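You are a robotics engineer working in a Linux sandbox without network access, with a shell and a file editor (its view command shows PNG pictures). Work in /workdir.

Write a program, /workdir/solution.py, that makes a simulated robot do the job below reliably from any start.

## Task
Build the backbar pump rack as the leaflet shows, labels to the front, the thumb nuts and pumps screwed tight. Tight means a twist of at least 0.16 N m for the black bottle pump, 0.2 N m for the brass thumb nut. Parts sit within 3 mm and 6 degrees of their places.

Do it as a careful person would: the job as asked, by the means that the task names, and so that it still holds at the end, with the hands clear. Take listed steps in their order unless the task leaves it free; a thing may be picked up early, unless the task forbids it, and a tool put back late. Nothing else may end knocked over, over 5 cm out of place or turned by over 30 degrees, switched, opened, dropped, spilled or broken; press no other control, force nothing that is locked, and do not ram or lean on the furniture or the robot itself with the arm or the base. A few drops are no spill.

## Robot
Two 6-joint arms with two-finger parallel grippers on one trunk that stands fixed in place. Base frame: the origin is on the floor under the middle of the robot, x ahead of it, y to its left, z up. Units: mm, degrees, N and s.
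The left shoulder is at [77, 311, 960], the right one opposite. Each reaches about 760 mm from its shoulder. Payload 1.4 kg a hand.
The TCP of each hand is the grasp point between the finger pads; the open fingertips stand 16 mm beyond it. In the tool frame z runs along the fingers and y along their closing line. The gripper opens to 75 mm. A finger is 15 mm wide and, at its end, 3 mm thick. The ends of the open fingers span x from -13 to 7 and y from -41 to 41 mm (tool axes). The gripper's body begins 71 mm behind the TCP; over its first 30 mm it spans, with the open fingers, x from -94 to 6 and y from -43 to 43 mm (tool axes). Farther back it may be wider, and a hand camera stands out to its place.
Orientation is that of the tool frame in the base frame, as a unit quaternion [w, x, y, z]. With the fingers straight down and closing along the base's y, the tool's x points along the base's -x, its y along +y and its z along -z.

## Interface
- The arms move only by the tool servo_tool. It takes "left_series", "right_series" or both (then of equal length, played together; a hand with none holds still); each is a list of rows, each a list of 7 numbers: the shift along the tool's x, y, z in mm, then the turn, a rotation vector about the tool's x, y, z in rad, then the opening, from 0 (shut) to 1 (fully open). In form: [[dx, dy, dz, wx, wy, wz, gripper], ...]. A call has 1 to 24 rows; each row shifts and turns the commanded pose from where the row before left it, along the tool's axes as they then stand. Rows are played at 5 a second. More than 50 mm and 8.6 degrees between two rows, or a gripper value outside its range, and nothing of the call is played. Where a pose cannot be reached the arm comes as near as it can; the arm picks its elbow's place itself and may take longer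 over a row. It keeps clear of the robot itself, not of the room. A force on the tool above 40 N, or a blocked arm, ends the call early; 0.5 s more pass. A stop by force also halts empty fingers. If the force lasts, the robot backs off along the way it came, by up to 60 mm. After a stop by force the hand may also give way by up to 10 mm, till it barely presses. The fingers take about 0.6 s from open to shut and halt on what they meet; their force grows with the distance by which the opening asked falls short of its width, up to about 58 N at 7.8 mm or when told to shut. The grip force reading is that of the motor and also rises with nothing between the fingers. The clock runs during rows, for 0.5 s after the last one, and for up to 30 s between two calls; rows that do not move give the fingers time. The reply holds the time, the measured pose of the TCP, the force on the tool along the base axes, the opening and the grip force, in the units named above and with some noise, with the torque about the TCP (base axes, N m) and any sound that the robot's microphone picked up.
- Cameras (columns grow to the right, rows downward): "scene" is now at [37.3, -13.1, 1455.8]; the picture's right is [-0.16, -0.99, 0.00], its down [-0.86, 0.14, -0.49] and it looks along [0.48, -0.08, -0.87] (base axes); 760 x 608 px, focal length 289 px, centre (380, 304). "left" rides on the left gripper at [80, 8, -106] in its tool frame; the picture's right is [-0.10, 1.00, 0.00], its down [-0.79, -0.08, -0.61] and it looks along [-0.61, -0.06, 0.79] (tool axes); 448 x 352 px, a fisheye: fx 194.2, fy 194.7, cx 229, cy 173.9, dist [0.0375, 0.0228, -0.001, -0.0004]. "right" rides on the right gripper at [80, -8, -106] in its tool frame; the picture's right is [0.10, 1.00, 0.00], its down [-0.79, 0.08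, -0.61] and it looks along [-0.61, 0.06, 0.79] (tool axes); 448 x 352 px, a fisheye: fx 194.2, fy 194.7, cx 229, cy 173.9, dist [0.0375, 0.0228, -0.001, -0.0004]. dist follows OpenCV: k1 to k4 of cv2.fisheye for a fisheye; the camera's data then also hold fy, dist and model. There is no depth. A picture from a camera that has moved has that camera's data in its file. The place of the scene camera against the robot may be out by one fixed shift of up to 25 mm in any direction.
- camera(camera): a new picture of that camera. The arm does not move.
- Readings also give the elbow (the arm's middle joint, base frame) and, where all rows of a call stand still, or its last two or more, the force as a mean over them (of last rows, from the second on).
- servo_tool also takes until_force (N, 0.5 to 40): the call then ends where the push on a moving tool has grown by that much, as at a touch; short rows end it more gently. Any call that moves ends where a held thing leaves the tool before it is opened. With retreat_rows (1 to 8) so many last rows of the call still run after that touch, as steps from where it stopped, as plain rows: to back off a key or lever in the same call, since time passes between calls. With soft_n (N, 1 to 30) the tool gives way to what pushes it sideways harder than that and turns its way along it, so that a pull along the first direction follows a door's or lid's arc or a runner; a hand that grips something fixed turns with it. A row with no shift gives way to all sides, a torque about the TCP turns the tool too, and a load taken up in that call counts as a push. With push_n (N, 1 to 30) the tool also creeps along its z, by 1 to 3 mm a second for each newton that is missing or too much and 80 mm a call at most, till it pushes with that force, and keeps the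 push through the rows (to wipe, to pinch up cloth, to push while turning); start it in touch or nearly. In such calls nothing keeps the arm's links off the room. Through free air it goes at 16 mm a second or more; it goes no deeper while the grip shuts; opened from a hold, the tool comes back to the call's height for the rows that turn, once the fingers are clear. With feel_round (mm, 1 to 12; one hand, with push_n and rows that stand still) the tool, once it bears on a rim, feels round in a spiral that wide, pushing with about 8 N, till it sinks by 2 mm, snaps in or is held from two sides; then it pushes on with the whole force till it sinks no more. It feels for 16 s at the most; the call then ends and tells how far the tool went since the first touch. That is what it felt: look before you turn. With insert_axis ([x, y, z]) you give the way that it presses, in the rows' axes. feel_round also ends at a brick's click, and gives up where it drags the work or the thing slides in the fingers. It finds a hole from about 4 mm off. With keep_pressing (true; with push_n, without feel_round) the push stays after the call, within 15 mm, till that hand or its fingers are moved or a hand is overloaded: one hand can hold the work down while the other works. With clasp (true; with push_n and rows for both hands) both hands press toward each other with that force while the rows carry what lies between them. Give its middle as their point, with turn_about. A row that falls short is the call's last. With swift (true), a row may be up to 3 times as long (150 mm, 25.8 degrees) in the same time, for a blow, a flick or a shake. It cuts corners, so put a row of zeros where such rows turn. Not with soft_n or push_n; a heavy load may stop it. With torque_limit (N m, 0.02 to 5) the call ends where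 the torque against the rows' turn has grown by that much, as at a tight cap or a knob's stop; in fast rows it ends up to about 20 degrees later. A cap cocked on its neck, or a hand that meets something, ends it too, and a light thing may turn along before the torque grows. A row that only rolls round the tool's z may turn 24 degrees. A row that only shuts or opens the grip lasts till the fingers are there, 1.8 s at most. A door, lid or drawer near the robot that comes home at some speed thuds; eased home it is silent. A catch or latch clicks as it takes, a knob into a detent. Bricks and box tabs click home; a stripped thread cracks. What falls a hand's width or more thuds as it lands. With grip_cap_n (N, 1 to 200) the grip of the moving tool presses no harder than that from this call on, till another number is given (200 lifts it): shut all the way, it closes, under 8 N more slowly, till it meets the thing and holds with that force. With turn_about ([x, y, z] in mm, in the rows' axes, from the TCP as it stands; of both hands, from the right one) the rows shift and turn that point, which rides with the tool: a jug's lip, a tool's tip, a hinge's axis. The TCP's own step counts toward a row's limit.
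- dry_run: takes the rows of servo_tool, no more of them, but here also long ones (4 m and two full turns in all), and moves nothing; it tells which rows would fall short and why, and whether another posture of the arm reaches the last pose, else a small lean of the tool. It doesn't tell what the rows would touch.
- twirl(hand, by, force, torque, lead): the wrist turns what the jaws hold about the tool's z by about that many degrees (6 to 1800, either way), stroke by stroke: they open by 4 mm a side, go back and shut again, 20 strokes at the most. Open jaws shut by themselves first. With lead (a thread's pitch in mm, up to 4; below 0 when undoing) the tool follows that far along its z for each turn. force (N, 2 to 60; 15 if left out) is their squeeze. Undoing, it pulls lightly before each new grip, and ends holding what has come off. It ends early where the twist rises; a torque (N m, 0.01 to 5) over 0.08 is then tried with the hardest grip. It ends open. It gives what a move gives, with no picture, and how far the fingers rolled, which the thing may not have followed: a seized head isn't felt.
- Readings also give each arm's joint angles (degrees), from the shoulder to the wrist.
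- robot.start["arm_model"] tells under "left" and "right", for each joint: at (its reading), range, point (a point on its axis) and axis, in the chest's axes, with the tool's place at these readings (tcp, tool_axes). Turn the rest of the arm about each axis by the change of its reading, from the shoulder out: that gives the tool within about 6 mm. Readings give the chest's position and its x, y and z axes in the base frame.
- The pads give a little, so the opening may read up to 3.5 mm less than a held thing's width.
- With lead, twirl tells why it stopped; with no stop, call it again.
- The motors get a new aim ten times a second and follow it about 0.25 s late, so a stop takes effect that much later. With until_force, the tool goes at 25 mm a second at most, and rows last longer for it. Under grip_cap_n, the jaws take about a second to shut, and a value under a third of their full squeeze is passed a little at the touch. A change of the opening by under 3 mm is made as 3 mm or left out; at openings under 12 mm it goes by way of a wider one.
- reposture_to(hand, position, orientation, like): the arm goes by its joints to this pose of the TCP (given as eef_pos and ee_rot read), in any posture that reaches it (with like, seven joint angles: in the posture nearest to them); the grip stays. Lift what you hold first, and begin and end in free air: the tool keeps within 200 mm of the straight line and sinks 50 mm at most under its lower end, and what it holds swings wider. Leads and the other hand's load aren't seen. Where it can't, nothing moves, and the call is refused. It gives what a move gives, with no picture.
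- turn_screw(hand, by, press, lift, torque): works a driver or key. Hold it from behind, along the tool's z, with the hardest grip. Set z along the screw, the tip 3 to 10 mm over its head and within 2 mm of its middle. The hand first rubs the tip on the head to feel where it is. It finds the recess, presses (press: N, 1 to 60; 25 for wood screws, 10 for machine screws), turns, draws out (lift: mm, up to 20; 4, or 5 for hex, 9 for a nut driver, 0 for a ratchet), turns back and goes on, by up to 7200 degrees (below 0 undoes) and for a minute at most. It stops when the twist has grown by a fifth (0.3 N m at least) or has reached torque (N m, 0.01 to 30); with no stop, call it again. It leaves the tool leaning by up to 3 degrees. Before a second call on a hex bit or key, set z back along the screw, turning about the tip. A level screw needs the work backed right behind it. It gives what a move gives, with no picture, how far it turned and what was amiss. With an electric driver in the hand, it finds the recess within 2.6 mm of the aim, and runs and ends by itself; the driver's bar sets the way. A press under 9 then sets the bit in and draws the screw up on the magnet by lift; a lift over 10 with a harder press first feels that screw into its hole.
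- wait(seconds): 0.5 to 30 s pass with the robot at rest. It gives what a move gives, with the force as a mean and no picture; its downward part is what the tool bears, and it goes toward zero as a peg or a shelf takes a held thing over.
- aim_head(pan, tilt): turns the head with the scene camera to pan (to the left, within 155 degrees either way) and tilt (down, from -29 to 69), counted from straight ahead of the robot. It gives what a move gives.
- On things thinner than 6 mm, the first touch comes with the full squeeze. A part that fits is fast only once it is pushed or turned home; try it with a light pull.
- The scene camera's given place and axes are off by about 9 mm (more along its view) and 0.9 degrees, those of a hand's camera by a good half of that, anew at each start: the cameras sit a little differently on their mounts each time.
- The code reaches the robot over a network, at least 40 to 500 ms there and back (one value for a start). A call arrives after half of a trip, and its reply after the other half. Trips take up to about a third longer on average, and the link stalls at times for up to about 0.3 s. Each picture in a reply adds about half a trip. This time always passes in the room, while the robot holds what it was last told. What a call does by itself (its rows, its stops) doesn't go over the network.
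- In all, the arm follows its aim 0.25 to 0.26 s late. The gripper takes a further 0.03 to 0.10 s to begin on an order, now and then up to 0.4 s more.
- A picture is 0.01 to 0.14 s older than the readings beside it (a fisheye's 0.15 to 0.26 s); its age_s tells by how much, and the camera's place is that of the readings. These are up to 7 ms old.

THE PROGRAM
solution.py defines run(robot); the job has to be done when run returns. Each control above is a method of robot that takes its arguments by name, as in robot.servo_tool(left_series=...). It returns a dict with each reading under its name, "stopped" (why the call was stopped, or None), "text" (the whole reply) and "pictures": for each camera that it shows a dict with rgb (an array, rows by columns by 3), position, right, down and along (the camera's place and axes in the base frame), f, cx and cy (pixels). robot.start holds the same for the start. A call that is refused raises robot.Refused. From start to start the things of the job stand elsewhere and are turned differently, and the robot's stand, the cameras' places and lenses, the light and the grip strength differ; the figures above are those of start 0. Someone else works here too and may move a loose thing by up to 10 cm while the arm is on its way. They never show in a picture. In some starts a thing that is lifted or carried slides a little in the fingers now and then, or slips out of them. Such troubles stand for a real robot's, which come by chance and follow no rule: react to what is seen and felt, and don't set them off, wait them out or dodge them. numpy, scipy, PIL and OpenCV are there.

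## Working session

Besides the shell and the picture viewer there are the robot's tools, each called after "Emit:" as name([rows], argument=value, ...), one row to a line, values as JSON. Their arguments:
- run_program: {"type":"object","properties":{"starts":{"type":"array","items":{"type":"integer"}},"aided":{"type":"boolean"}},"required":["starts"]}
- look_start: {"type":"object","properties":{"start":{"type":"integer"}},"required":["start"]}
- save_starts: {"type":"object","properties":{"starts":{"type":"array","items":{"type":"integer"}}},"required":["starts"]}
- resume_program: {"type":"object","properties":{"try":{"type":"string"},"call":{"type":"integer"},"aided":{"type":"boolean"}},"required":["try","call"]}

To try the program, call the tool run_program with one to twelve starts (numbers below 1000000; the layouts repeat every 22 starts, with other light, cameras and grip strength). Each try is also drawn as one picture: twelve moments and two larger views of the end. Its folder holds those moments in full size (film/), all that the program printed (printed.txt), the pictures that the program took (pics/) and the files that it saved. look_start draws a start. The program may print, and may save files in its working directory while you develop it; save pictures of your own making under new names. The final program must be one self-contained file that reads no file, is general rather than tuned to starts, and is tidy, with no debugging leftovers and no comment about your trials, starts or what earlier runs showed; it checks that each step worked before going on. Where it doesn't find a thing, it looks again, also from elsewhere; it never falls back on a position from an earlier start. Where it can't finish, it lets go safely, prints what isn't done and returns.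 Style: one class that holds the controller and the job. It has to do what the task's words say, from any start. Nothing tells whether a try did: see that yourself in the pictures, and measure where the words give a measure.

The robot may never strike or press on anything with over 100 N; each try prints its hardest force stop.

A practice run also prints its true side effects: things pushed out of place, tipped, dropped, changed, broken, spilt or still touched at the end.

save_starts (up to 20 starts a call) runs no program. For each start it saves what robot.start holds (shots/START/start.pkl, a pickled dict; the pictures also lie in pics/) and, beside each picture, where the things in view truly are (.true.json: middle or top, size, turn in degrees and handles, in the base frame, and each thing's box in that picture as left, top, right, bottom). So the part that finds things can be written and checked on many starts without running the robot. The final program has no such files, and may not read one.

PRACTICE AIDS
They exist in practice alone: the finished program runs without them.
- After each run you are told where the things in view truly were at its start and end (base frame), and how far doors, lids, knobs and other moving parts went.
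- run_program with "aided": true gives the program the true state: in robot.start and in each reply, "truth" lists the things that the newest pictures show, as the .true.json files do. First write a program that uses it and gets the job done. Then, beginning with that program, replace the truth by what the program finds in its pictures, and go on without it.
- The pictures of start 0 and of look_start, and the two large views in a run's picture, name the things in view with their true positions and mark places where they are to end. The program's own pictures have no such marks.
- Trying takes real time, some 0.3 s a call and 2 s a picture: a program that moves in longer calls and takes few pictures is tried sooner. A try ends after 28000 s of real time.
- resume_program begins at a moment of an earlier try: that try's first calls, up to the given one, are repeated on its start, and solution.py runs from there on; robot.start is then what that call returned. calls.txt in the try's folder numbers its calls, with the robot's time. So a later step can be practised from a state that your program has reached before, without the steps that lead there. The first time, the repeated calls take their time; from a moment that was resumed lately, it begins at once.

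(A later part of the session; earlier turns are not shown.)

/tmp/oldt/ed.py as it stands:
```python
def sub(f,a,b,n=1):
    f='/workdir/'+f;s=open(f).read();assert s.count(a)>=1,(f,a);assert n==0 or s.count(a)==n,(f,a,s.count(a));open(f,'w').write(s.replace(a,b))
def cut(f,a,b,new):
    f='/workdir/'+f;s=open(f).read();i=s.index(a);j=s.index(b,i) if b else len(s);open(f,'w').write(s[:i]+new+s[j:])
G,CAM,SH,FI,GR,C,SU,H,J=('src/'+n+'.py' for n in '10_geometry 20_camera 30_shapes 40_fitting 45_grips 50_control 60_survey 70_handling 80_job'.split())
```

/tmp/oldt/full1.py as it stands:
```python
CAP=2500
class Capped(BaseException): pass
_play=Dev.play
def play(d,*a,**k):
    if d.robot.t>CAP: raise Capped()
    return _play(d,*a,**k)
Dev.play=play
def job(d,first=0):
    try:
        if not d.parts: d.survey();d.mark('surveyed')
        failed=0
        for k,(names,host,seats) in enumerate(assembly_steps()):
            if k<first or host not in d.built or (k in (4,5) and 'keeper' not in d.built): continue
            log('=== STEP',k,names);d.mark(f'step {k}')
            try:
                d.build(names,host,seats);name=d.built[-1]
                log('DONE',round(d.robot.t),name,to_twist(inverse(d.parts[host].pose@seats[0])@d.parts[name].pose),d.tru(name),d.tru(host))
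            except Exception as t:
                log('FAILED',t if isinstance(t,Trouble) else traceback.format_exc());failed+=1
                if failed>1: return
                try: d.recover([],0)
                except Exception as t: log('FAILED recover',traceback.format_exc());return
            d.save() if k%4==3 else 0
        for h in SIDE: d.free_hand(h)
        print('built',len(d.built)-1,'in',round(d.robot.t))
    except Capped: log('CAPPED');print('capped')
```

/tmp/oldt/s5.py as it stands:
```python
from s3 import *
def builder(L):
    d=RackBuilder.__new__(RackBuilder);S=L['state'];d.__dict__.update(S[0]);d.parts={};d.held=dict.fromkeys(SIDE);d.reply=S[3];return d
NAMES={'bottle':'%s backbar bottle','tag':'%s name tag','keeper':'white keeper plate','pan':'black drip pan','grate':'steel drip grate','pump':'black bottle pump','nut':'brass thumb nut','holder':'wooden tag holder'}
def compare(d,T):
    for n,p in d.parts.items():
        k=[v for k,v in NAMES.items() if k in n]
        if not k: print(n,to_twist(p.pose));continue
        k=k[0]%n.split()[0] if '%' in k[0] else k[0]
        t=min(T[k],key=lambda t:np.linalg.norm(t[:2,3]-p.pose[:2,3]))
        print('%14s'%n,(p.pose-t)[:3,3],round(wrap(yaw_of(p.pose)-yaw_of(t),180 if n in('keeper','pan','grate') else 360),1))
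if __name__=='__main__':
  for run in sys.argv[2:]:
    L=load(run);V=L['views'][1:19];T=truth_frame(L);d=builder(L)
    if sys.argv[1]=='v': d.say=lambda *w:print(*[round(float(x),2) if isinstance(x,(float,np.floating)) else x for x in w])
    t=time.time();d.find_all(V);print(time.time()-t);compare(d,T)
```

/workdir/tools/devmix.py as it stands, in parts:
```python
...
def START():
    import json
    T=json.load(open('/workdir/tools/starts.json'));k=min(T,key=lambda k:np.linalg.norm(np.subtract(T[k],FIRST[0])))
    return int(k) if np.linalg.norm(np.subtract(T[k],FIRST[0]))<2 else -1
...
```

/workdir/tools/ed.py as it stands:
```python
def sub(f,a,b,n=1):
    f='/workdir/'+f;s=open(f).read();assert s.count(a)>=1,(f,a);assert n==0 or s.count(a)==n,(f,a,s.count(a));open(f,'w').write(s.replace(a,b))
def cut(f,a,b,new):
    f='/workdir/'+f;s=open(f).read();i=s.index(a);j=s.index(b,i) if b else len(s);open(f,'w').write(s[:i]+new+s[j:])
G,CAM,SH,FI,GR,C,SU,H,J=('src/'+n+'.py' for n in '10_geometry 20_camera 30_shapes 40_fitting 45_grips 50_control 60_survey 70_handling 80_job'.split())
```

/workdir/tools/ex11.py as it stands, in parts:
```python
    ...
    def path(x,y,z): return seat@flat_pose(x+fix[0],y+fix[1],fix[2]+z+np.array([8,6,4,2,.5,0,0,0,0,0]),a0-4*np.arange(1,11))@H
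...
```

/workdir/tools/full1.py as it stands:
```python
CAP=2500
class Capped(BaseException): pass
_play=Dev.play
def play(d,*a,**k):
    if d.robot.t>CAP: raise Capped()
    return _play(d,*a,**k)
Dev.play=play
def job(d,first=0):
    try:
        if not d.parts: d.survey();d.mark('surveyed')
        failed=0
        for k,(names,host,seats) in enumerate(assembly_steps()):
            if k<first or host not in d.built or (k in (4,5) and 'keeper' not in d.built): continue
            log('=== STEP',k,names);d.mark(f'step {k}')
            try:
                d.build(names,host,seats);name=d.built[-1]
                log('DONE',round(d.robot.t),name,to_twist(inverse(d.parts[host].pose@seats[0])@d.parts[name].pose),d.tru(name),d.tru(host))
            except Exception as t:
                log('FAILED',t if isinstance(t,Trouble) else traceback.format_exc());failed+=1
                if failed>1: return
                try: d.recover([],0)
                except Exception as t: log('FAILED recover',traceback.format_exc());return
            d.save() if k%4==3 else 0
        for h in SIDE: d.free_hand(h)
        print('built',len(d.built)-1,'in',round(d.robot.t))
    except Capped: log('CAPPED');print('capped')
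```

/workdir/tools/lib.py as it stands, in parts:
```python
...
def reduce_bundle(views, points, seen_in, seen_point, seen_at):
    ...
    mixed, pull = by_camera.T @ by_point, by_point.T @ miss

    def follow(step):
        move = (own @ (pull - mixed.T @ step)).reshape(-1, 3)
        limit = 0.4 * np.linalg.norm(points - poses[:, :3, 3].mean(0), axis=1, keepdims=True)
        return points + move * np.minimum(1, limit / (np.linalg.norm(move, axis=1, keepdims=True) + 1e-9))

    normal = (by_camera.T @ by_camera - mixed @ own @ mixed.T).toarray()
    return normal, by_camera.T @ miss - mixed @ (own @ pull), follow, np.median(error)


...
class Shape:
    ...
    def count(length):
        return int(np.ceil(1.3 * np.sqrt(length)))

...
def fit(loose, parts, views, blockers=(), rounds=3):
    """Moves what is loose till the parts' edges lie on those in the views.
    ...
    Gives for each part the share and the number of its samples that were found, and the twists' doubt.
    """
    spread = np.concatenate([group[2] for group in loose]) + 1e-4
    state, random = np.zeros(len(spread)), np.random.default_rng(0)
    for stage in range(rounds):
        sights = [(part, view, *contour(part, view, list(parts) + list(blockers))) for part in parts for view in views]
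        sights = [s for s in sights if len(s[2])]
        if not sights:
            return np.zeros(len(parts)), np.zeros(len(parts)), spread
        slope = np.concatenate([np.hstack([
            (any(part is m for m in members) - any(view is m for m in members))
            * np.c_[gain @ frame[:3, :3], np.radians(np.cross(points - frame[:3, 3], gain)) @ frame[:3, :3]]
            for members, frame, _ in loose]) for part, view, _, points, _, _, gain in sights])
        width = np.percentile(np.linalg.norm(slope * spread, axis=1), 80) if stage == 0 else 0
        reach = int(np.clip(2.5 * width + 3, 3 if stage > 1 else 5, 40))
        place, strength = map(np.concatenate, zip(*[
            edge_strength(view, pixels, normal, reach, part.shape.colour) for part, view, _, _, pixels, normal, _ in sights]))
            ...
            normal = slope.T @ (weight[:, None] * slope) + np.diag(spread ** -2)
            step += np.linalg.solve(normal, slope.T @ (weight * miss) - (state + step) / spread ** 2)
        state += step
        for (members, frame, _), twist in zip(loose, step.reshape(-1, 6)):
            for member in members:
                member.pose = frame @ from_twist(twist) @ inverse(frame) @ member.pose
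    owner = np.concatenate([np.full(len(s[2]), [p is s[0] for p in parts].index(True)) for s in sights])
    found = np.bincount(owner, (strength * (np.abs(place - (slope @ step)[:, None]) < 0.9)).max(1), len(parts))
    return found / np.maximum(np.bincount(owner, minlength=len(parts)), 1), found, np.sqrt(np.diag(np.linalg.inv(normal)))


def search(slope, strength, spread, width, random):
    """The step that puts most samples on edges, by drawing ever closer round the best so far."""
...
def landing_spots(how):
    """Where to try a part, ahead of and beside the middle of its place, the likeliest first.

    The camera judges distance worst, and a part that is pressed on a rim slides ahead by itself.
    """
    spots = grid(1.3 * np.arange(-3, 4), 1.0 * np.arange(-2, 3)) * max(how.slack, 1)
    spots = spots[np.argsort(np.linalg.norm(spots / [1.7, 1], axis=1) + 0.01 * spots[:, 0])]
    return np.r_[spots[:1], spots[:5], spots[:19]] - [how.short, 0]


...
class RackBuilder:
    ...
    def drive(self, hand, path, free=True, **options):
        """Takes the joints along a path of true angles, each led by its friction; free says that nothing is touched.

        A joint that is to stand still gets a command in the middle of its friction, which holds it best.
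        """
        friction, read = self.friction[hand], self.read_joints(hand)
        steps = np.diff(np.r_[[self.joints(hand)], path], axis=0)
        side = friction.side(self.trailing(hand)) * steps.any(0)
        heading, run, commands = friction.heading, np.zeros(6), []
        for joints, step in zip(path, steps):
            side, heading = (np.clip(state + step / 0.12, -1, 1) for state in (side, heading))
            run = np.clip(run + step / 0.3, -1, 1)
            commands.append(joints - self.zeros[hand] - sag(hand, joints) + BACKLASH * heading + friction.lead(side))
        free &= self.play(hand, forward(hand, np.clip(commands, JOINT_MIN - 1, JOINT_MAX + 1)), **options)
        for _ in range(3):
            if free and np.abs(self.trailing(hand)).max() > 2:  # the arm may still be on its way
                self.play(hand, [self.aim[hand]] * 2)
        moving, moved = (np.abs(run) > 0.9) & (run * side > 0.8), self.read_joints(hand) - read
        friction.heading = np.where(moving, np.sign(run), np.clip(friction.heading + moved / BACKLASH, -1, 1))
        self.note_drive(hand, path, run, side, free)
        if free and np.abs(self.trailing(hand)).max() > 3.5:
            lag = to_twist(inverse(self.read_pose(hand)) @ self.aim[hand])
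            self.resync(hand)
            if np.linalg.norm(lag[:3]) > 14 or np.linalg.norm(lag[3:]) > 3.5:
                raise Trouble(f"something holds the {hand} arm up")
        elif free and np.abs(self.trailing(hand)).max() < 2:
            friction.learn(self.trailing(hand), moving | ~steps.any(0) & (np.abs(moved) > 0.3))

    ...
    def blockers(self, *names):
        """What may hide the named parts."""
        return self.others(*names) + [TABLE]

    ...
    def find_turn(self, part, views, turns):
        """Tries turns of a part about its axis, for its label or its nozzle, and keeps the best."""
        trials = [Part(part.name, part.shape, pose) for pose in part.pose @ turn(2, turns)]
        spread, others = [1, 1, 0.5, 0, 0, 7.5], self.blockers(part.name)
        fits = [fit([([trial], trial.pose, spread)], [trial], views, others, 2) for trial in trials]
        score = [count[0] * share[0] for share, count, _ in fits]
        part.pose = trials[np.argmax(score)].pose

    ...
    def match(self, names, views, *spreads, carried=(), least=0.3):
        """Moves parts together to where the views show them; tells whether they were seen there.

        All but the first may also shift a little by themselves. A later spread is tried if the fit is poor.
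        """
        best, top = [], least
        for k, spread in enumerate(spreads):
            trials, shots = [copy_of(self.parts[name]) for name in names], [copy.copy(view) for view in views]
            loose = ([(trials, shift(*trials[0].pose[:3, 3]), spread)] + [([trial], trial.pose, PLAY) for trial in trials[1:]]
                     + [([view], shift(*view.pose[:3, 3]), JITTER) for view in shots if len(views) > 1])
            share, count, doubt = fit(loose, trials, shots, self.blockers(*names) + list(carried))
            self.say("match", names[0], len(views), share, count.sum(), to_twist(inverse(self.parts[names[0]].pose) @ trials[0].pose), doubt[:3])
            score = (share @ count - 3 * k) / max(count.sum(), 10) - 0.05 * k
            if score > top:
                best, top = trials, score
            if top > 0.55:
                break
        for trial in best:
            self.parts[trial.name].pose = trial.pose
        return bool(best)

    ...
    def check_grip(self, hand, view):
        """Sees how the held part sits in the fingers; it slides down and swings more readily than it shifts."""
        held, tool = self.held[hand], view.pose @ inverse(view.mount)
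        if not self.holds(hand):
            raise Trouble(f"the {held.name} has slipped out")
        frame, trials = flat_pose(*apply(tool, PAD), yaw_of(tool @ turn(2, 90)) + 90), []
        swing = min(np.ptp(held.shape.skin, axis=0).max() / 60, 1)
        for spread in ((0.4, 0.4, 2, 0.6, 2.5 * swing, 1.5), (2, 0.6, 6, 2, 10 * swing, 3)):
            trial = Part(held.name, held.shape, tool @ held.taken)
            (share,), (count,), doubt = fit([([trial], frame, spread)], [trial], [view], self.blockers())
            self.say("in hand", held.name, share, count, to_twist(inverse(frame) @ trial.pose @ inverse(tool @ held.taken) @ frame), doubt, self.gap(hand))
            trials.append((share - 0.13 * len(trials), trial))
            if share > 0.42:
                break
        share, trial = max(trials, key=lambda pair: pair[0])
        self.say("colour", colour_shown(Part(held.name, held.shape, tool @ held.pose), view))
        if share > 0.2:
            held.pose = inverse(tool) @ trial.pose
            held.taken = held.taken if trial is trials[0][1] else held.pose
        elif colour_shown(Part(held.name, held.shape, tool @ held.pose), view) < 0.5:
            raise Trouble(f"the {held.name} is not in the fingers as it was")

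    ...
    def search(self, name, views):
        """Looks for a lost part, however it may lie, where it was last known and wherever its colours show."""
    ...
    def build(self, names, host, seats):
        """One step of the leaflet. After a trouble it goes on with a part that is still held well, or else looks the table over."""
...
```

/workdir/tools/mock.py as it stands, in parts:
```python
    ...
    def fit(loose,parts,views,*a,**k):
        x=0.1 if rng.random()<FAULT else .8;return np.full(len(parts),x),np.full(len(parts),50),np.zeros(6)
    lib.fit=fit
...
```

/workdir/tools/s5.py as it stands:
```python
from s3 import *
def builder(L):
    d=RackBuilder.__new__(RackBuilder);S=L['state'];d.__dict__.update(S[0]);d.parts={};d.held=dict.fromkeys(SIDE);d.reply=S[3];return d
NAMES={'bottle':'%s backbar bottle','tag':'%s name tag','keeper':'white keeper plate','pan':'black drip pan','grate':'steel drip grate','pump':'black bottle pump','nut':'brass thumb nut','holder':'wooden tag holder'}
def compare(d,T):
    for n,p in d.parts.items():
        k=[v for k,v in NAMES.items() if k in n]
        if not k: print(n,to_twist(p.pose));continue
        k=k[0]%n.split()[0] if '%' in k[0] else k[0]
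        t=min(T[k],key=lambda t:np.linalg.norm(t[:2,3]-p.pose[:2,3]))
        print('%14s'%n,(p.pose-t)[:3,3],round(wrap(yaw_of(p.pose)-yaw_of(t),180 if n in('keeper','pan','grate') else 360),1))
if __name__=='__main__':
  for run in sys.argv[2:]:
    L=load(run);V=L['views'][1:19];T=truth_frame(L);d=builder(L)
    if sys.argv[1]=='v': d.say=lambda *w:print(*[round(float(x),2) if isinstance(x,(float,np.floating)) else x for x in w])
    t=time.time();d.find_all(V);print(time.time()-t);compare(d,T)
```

```bash
cd /workdir && grep -n "fit(" src/*.py | grep -v "def fit"; grep -n "self.report\|self.error\|self.state\|self.first\|self.trials\|error = self.hover\|doubt" src/*.py | cut -c1-150; grep -ln "fit(" tools/{k,n,o}*.py tools/mock.py tools/s5.py
```

```text
src/50_control.py:328:        share = fit([([steady], shift(*steady.pose[:3, 3]), [5, 4, 5, 0.4, 0.4, 0.4])], [fingers], [steady])[0]
src/60_survey.py:26:            (share,), (count,), _ = fit([([part], pose, [3, 3, 1, 0, 0, 2 + 400 / length])], [part], views, others)
src/60_survey.py:45:        fits = [fit([([trial], trial.pose, spread)], [trial], views, others, 2) for trial in trials]
src/60_survey.py:89:            share = fit([([rack], rack.pose, spread)], [rack], views)[0][0]
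src/60_survey.py:110:        fit([([holder], holder.pose, [2, 2, 0.5, 0, 0, 1.5])], [holder], views, self.blockers("holder"))
src/60_survey.py:118:                fit([([part], part.pose, [1.5, 1.5, 1, 0, 0, 2])], [part], views, self.blockers(name))
src/70_handling.py:14:            share, count, doubt = fit(loose, trials, shots, self.blockers(*names) + list(carried))
src/70_handling.py:53:            (share,), (count,), doubt = fit([([trial], frame, spread)], [trial], [view], self.blockers())
src/75_recovery.py:20:                (share,), (count,), _ = fit([([part], part.pose, spread)], [part], views, blockers, rounds)
src/75_recovery.py:59:                share, count, _ = fit([loose], pieces, views[:5], blockers, 2)
src/40_fitting.py:98:    Gives for each part the share and the number of its samples that were found, and the twists' doubt.
src/50_control.py:354:                normal, pull, follow, self.error = reduce_bundle(views, points, *sightings)
src/50_control.py:363:        self.state, self.points = state, len(points)
src/70_handling.py:14:            share, count, doubt = fit(loose, trials, shots, self.blockers(*names) + list(carried))
src/70_handling.py:15:            self.say("match", names[0], len(views), share, count.sum(), to_twist(inverse(self.parts[names[0]].pose) @ trials[0].
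src/70_handling.py:53:            (share,), (count,), doubt = fit([([trial], frame, spread)], [trial], [view], self.blockers())
src/70_handling.py:54:            self.say("in hand", held.name, share, count, to_twist(inverse(frame) @ trial.pose @ inverse(tool @ held.taken) @ fra
src/70_handling.py:148:                self.report = np.array([top, room, self.reach(hand, poses)[1].min(), self.reach(hand, poses[[0, 6]])[1].min()])
src/70_handling.py:161:        self.say("plan", name, hand, self.report, yaw_of(part.pose @ grip @ turn(2, 180)), 180 - lean_of(grip), width)
src/70_handling.py:219:            error = self.hover(hand, offset @ goal, 0.45 * how.slack)
src/70_handling.py:384:                self.report = np.array([len(run), spare[run].min(), len(run) - 1 - np.ptp(nozzle_zone(grips[0])) / STEP, len(ru
src/70_handling.py:420:        self.say("sweep", hand, self.report, wrap(yaw_of(grips[0]) + 180), 180 - lean_of(grips[0]))
src/75_recovery.py:68:        self.first = trials = ranked([part.pose] + [pose for _, pose in likely_poses(shape, fields, SIX_WAYS, 3)[:12]])
src/75_recovery.py:70:        self.trials = trials = ranked(pose for found in trials[:3] for pose in found[3] @ alike.reshape(-1, 4, 4))
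tools/mock.py
```

```bash
cd /workdir && cat > /tmp/e41.py <<'EOF'
import sys;sys.path.insert(0,'/workdir/tools')
from ed import *
R='src/75_recovery.py'
sub(FI,"that were found, and the twists' doubt.","that were found.")
sub(FI,"return np.zeros(len(parts)), np.zeros(len(parts)), spread","return np.zeros((2, len(parts)))")
sub(FI,", 1), found, np.sqrt(np.diag(np.linalg.inv(normal)))",", 1), found")
sub(SU,"(share,), (count,), _ = fit([([part], pose, [3, 3, 1, 0, 0, 2 + 400 / length])], [part], views, others)","share = fit([([part], pose, [3, 3, 1, 0, 0, 2 + 400 / length])], [part], views, others)[0][0]")
sub(SU,"for share, count, _ in fits","for share, count in fits")
sub(H,"share, count, doubt = fit","share, count = fit")
sub(H,", doubt[:3])",")")
sub(H,"(share,), (count,), doubt = fit([([trial], frame, spread)], [trial], [view], self.blockers())","share = fit([([trial], frame, spread)], [trial], [view], self.blockers())[0][0]")
sub(H,'held.name, share, count, to_twist','held.name, share, to_twist')
sub(H,"@ frame), doubt, self.gap","@ frame), self.gap")
sub(R,"(share,), (count,), _ = fit","(share,), (count,) = fit")
sub(R,"share, count, _ = fit","share, count = fit")
sub(C,"normal, pull, follow, self.error = reduce","normal, pull, follow = reduce")
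sub(C,"        self.state, self.points = state, len(points)\n","")
sub(CAM,"(own @ pull), follow, np.median(error)","(own @ pull), follow")
sub('tools/mock.py',",np.full(len(parts),50),np.zeros(6)",",np.full(len(parts),50)")
EOF
python3 /tmp/e41.py
cat > tools/strip.py <<'EOF'
"""src/*.py -> final solution.py without the development hooks"""
import ast,glob,re,sys
s=''.join(open(f).read() for f in sorted(glob.glob('/workdir/src/*.py')))
HOOKS={'say','mark','judge','note_drive'}
lines=s.split('\n');kill=set()
for node in ast.walk(ast.parse(s)):
    hook=isinstance(node,ast.FunctionDef) and node.name in HOOKS
    hook|=isinstance(node,ast.Expr) and isinstance(node.value,ast.Call) and getattr(node.value.func,'attr','') in HOOKS
    hook|=isinstance(node,ast.Assign) and getattr(node.targets[0],'attr','')=='report'
    if hook: kill|=set(range(node.lineno-1,node.end_lineno))
s='\n'.join(l for i,l in enumerate(lines) if i not in kill)
for a,b in (('self.first = ',''),('self.trials = ',''),('error = self.hover','self.hover')):
    assert s.count(a)==1,a;s=s.replace(a,b)
s=re.sub(r'\n{3,}(?=    )','\n\n',s);s=re.sub(r'\n{4,}','\n\n\n',s)
s=re.sub(r'(?<!\n)\n{1,2}(?=# -----)','\n\n\n',s)
s=s.rstrip('\n')+'\n'
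assert not re.search(r'self\.(say|mark|judge|tru|report|note_drive)\b',s)
ast.parse(s);open(sys.argv[1] if len(sys.argv)>1 else '/workdir/solution.py','w').write(s)
EOF
cat > build.sh <<'EOF'
#!/bin/bash
# build.sh            -> final solution.py ;  build.sh exp.py -> dev version with job(d)
cd /workdir
if [ $# -eq 0 ]; then python3 tools/strip.py; else cat src/*.py tools/devmix.py "$@" > solution.py; fi
cat src/*.py > tools/lib.py
python3 -m py_compile solution.py
EOF
./build.sh && wc solution.py && python3 -m pyflakes solution.py; awk 'length>140' solution.py | wc -l;  awk 'length>150' solution.py | wc -l; awk 'length>130' solution.py | wc -l; grep -n -B3 -A2 "# -----" solution.py | head -120
```

```text
  2398  16050 133074 solution.py
5
0
23
17-from scipy.spatial.transform import Rotation
18-
19-
20:# ------------------------------------------------------------------ poses
21-
22-X, Y, Z = np.eye(3)
--
99-    return turn(2, azimuth) @ turn(1, 180 - np.asarray(tilt, float))
100-
101-
102:# ------------------------------------------------------------------ arms
103-
104-SIDE = {"left": 1, "right": -1}
--
189-    return FLEX * torque
190-
191-
192:# ------------------------------------------------------------------ cameras
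193-
194-class View:
--
349-    return normal, by_camera.T @ miss - mixed @ (own @ pull), follow
350-
351-
352:# ------------------------------------------------------------------ shapes
353-
354-PRINTED = -1e-6  # in place of a radius: the edge of something printed on its first face
--
613-    return np.array(gaps)
614-
615-
616:# ------------------------------------------------------------------ fitting shapes to pictures
617-
618-BLOOM = 0.58  # pixels by which a bright face eats into a black one
--
818-    return found
819-
820-
821:# ------------------------------------------------------------------ finding parts that lie anyhow
822-
823-class Field:
--
961-SIX_WAYS = np.r_[turn(1, np.array([0, 90, 180, 270])), turn(0, np.array([90, 270]))]
962-
963-
964:# ------------------------------------------------------------------ how parts are handled
965-
966-PAD = np.array([0, 0, 8.0])  # the middle of the fingers' pads; a tilted finger ends about 10 lower
--
1120-            *(([f"{colour} tag"], "rack", shift(SLOT_X, y, BASE_TOP) @ EITHER_WAY) for colour, y in row)]
1121-
1122-
1123:# ------------------------------------------------------------------ the robot
1124-
1125-TABLE_HEIGHT = 740.0
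--
1179-        self.parts, self.held, self.built = {}, dict.fromkeys(SIDE), ["rack"]
1180-        self.tried, self.lost, self.wanted, self.area = [], {}, None, None
1181-
1182:    # -------------------------------------------------------------- where the hands are
1183-
1184-    def read_pose(self, hand):
--
1223-        view.tint(self.balance[hand])
1224-        return view
1225-
1226:    # -------------------------------------------------------------- moving
1227-
1228-    def play(self, hand, aims, openings=None, **options):
--
1347-    def set_opening(self, hand, opening, **options):
1348-        self.play(hand, [self.aim[hand]], opening, **options)
1349-
1350:    # -------------------------------------------------------------- keeping clear
1351-
1352-    def obstacles(self, hand, without=()):
--
1426-    def park(self, hand):
1427-        self.travel(hand, self.tool(hand, PARKED))
1428-
1429:    # -------------------------------------------------------------- calibration
1430-
1431-    def camera_pose(self, hand, link_angles, errors):
--
1489-        self.swing(hand, PARKED)
1490-        return views
1491-
1492:    # -------------------------------------------------------------- finding things
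1493-
1494-    def reframe(self, pose, views):
--
1612-        points = np.concatenate([apply(part.pose, part.shape.skin) for part in self.others("leaflet", "deck")])
1613-        self.area = np.array([points.min(0)[:2], points.max(0)[:2]])
1614-
1615:    # -------------------------------------------------------------- keeping track
1616-
1617-    def match(self, names, views, *spreads, carried=(), least=0.3):
--
1712-                       key=lambda i: np.abs(joints[i] - self.joints(hand)).max())
1713-        return poses[best(ease + np.minimum(height, 160) / 40 - distance / 200, height > 80) + sides]
1714-
1715:    # -------------------------------------------------------------- taking
1716-
1717-    def staleness(self, name, hand, grips):
--
1799-            self.lift_clear(hand, 20)
1800-        self.check_grip(hand, self.look(hand))
1801-
1802:    # -------------------------------------------------------------- putting
1803-
1804-    def move_part(self, hand, pose, step=3, **options):
--
1948-            self.move_part(hand, shift(z=max(height, 25)) @ pose, 5)
1949-        raise Trouble(f"the {held.name} can't be set down")
1950-
1951:    # -------------------------------------------------------------- screwing
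1952-
1953-    def free_opening(self, name):
--
2054-                part.to_go, stops = part.to_go - angle, (stops + 1) * stopped
python3.13: No module named pyflakes
```

```bash
cd /workdir && python3 - <<'EOF'
import sys;sys.path.insert(0,'/workdir/tools')
from ed import *
sub(GR,"spots / [1.7, 1]","spots / [2.1, 1]")
sub(GR,"spots[:19]]","spots[:21]]")
sub('tools/full1.py',"CAP=2500","CAP=3400")
EOF
./build.sh tools/full1.py && cd tools && export OMP_NUM_THREADS=1 && (timeout 400 python3 mock.py 0.03 TROUBLE 0 3 > /tmp/m1.txt 2>&1 & timeout 400 python3 mock.py 0.03 TROUBLE 18 7 > /tmp/m2.txt 2>&1; wait; cat /tmp/m1.txt /tmp/m2.txt | grep -v "^built")
```

```text
725 1619 TROUBLE the fingers missed the orange tag
760 1742 TROUBLE the orange tag is not where it was
The rack is built.
25 55 TROUBLE the left arm held thing left the tool
517 1255 TROUBLE the left arm held thing left the tool
The rack is built.
375 891 TROUBLE the pump 2 is not where it was
The rack is built.
The rack is built.
```

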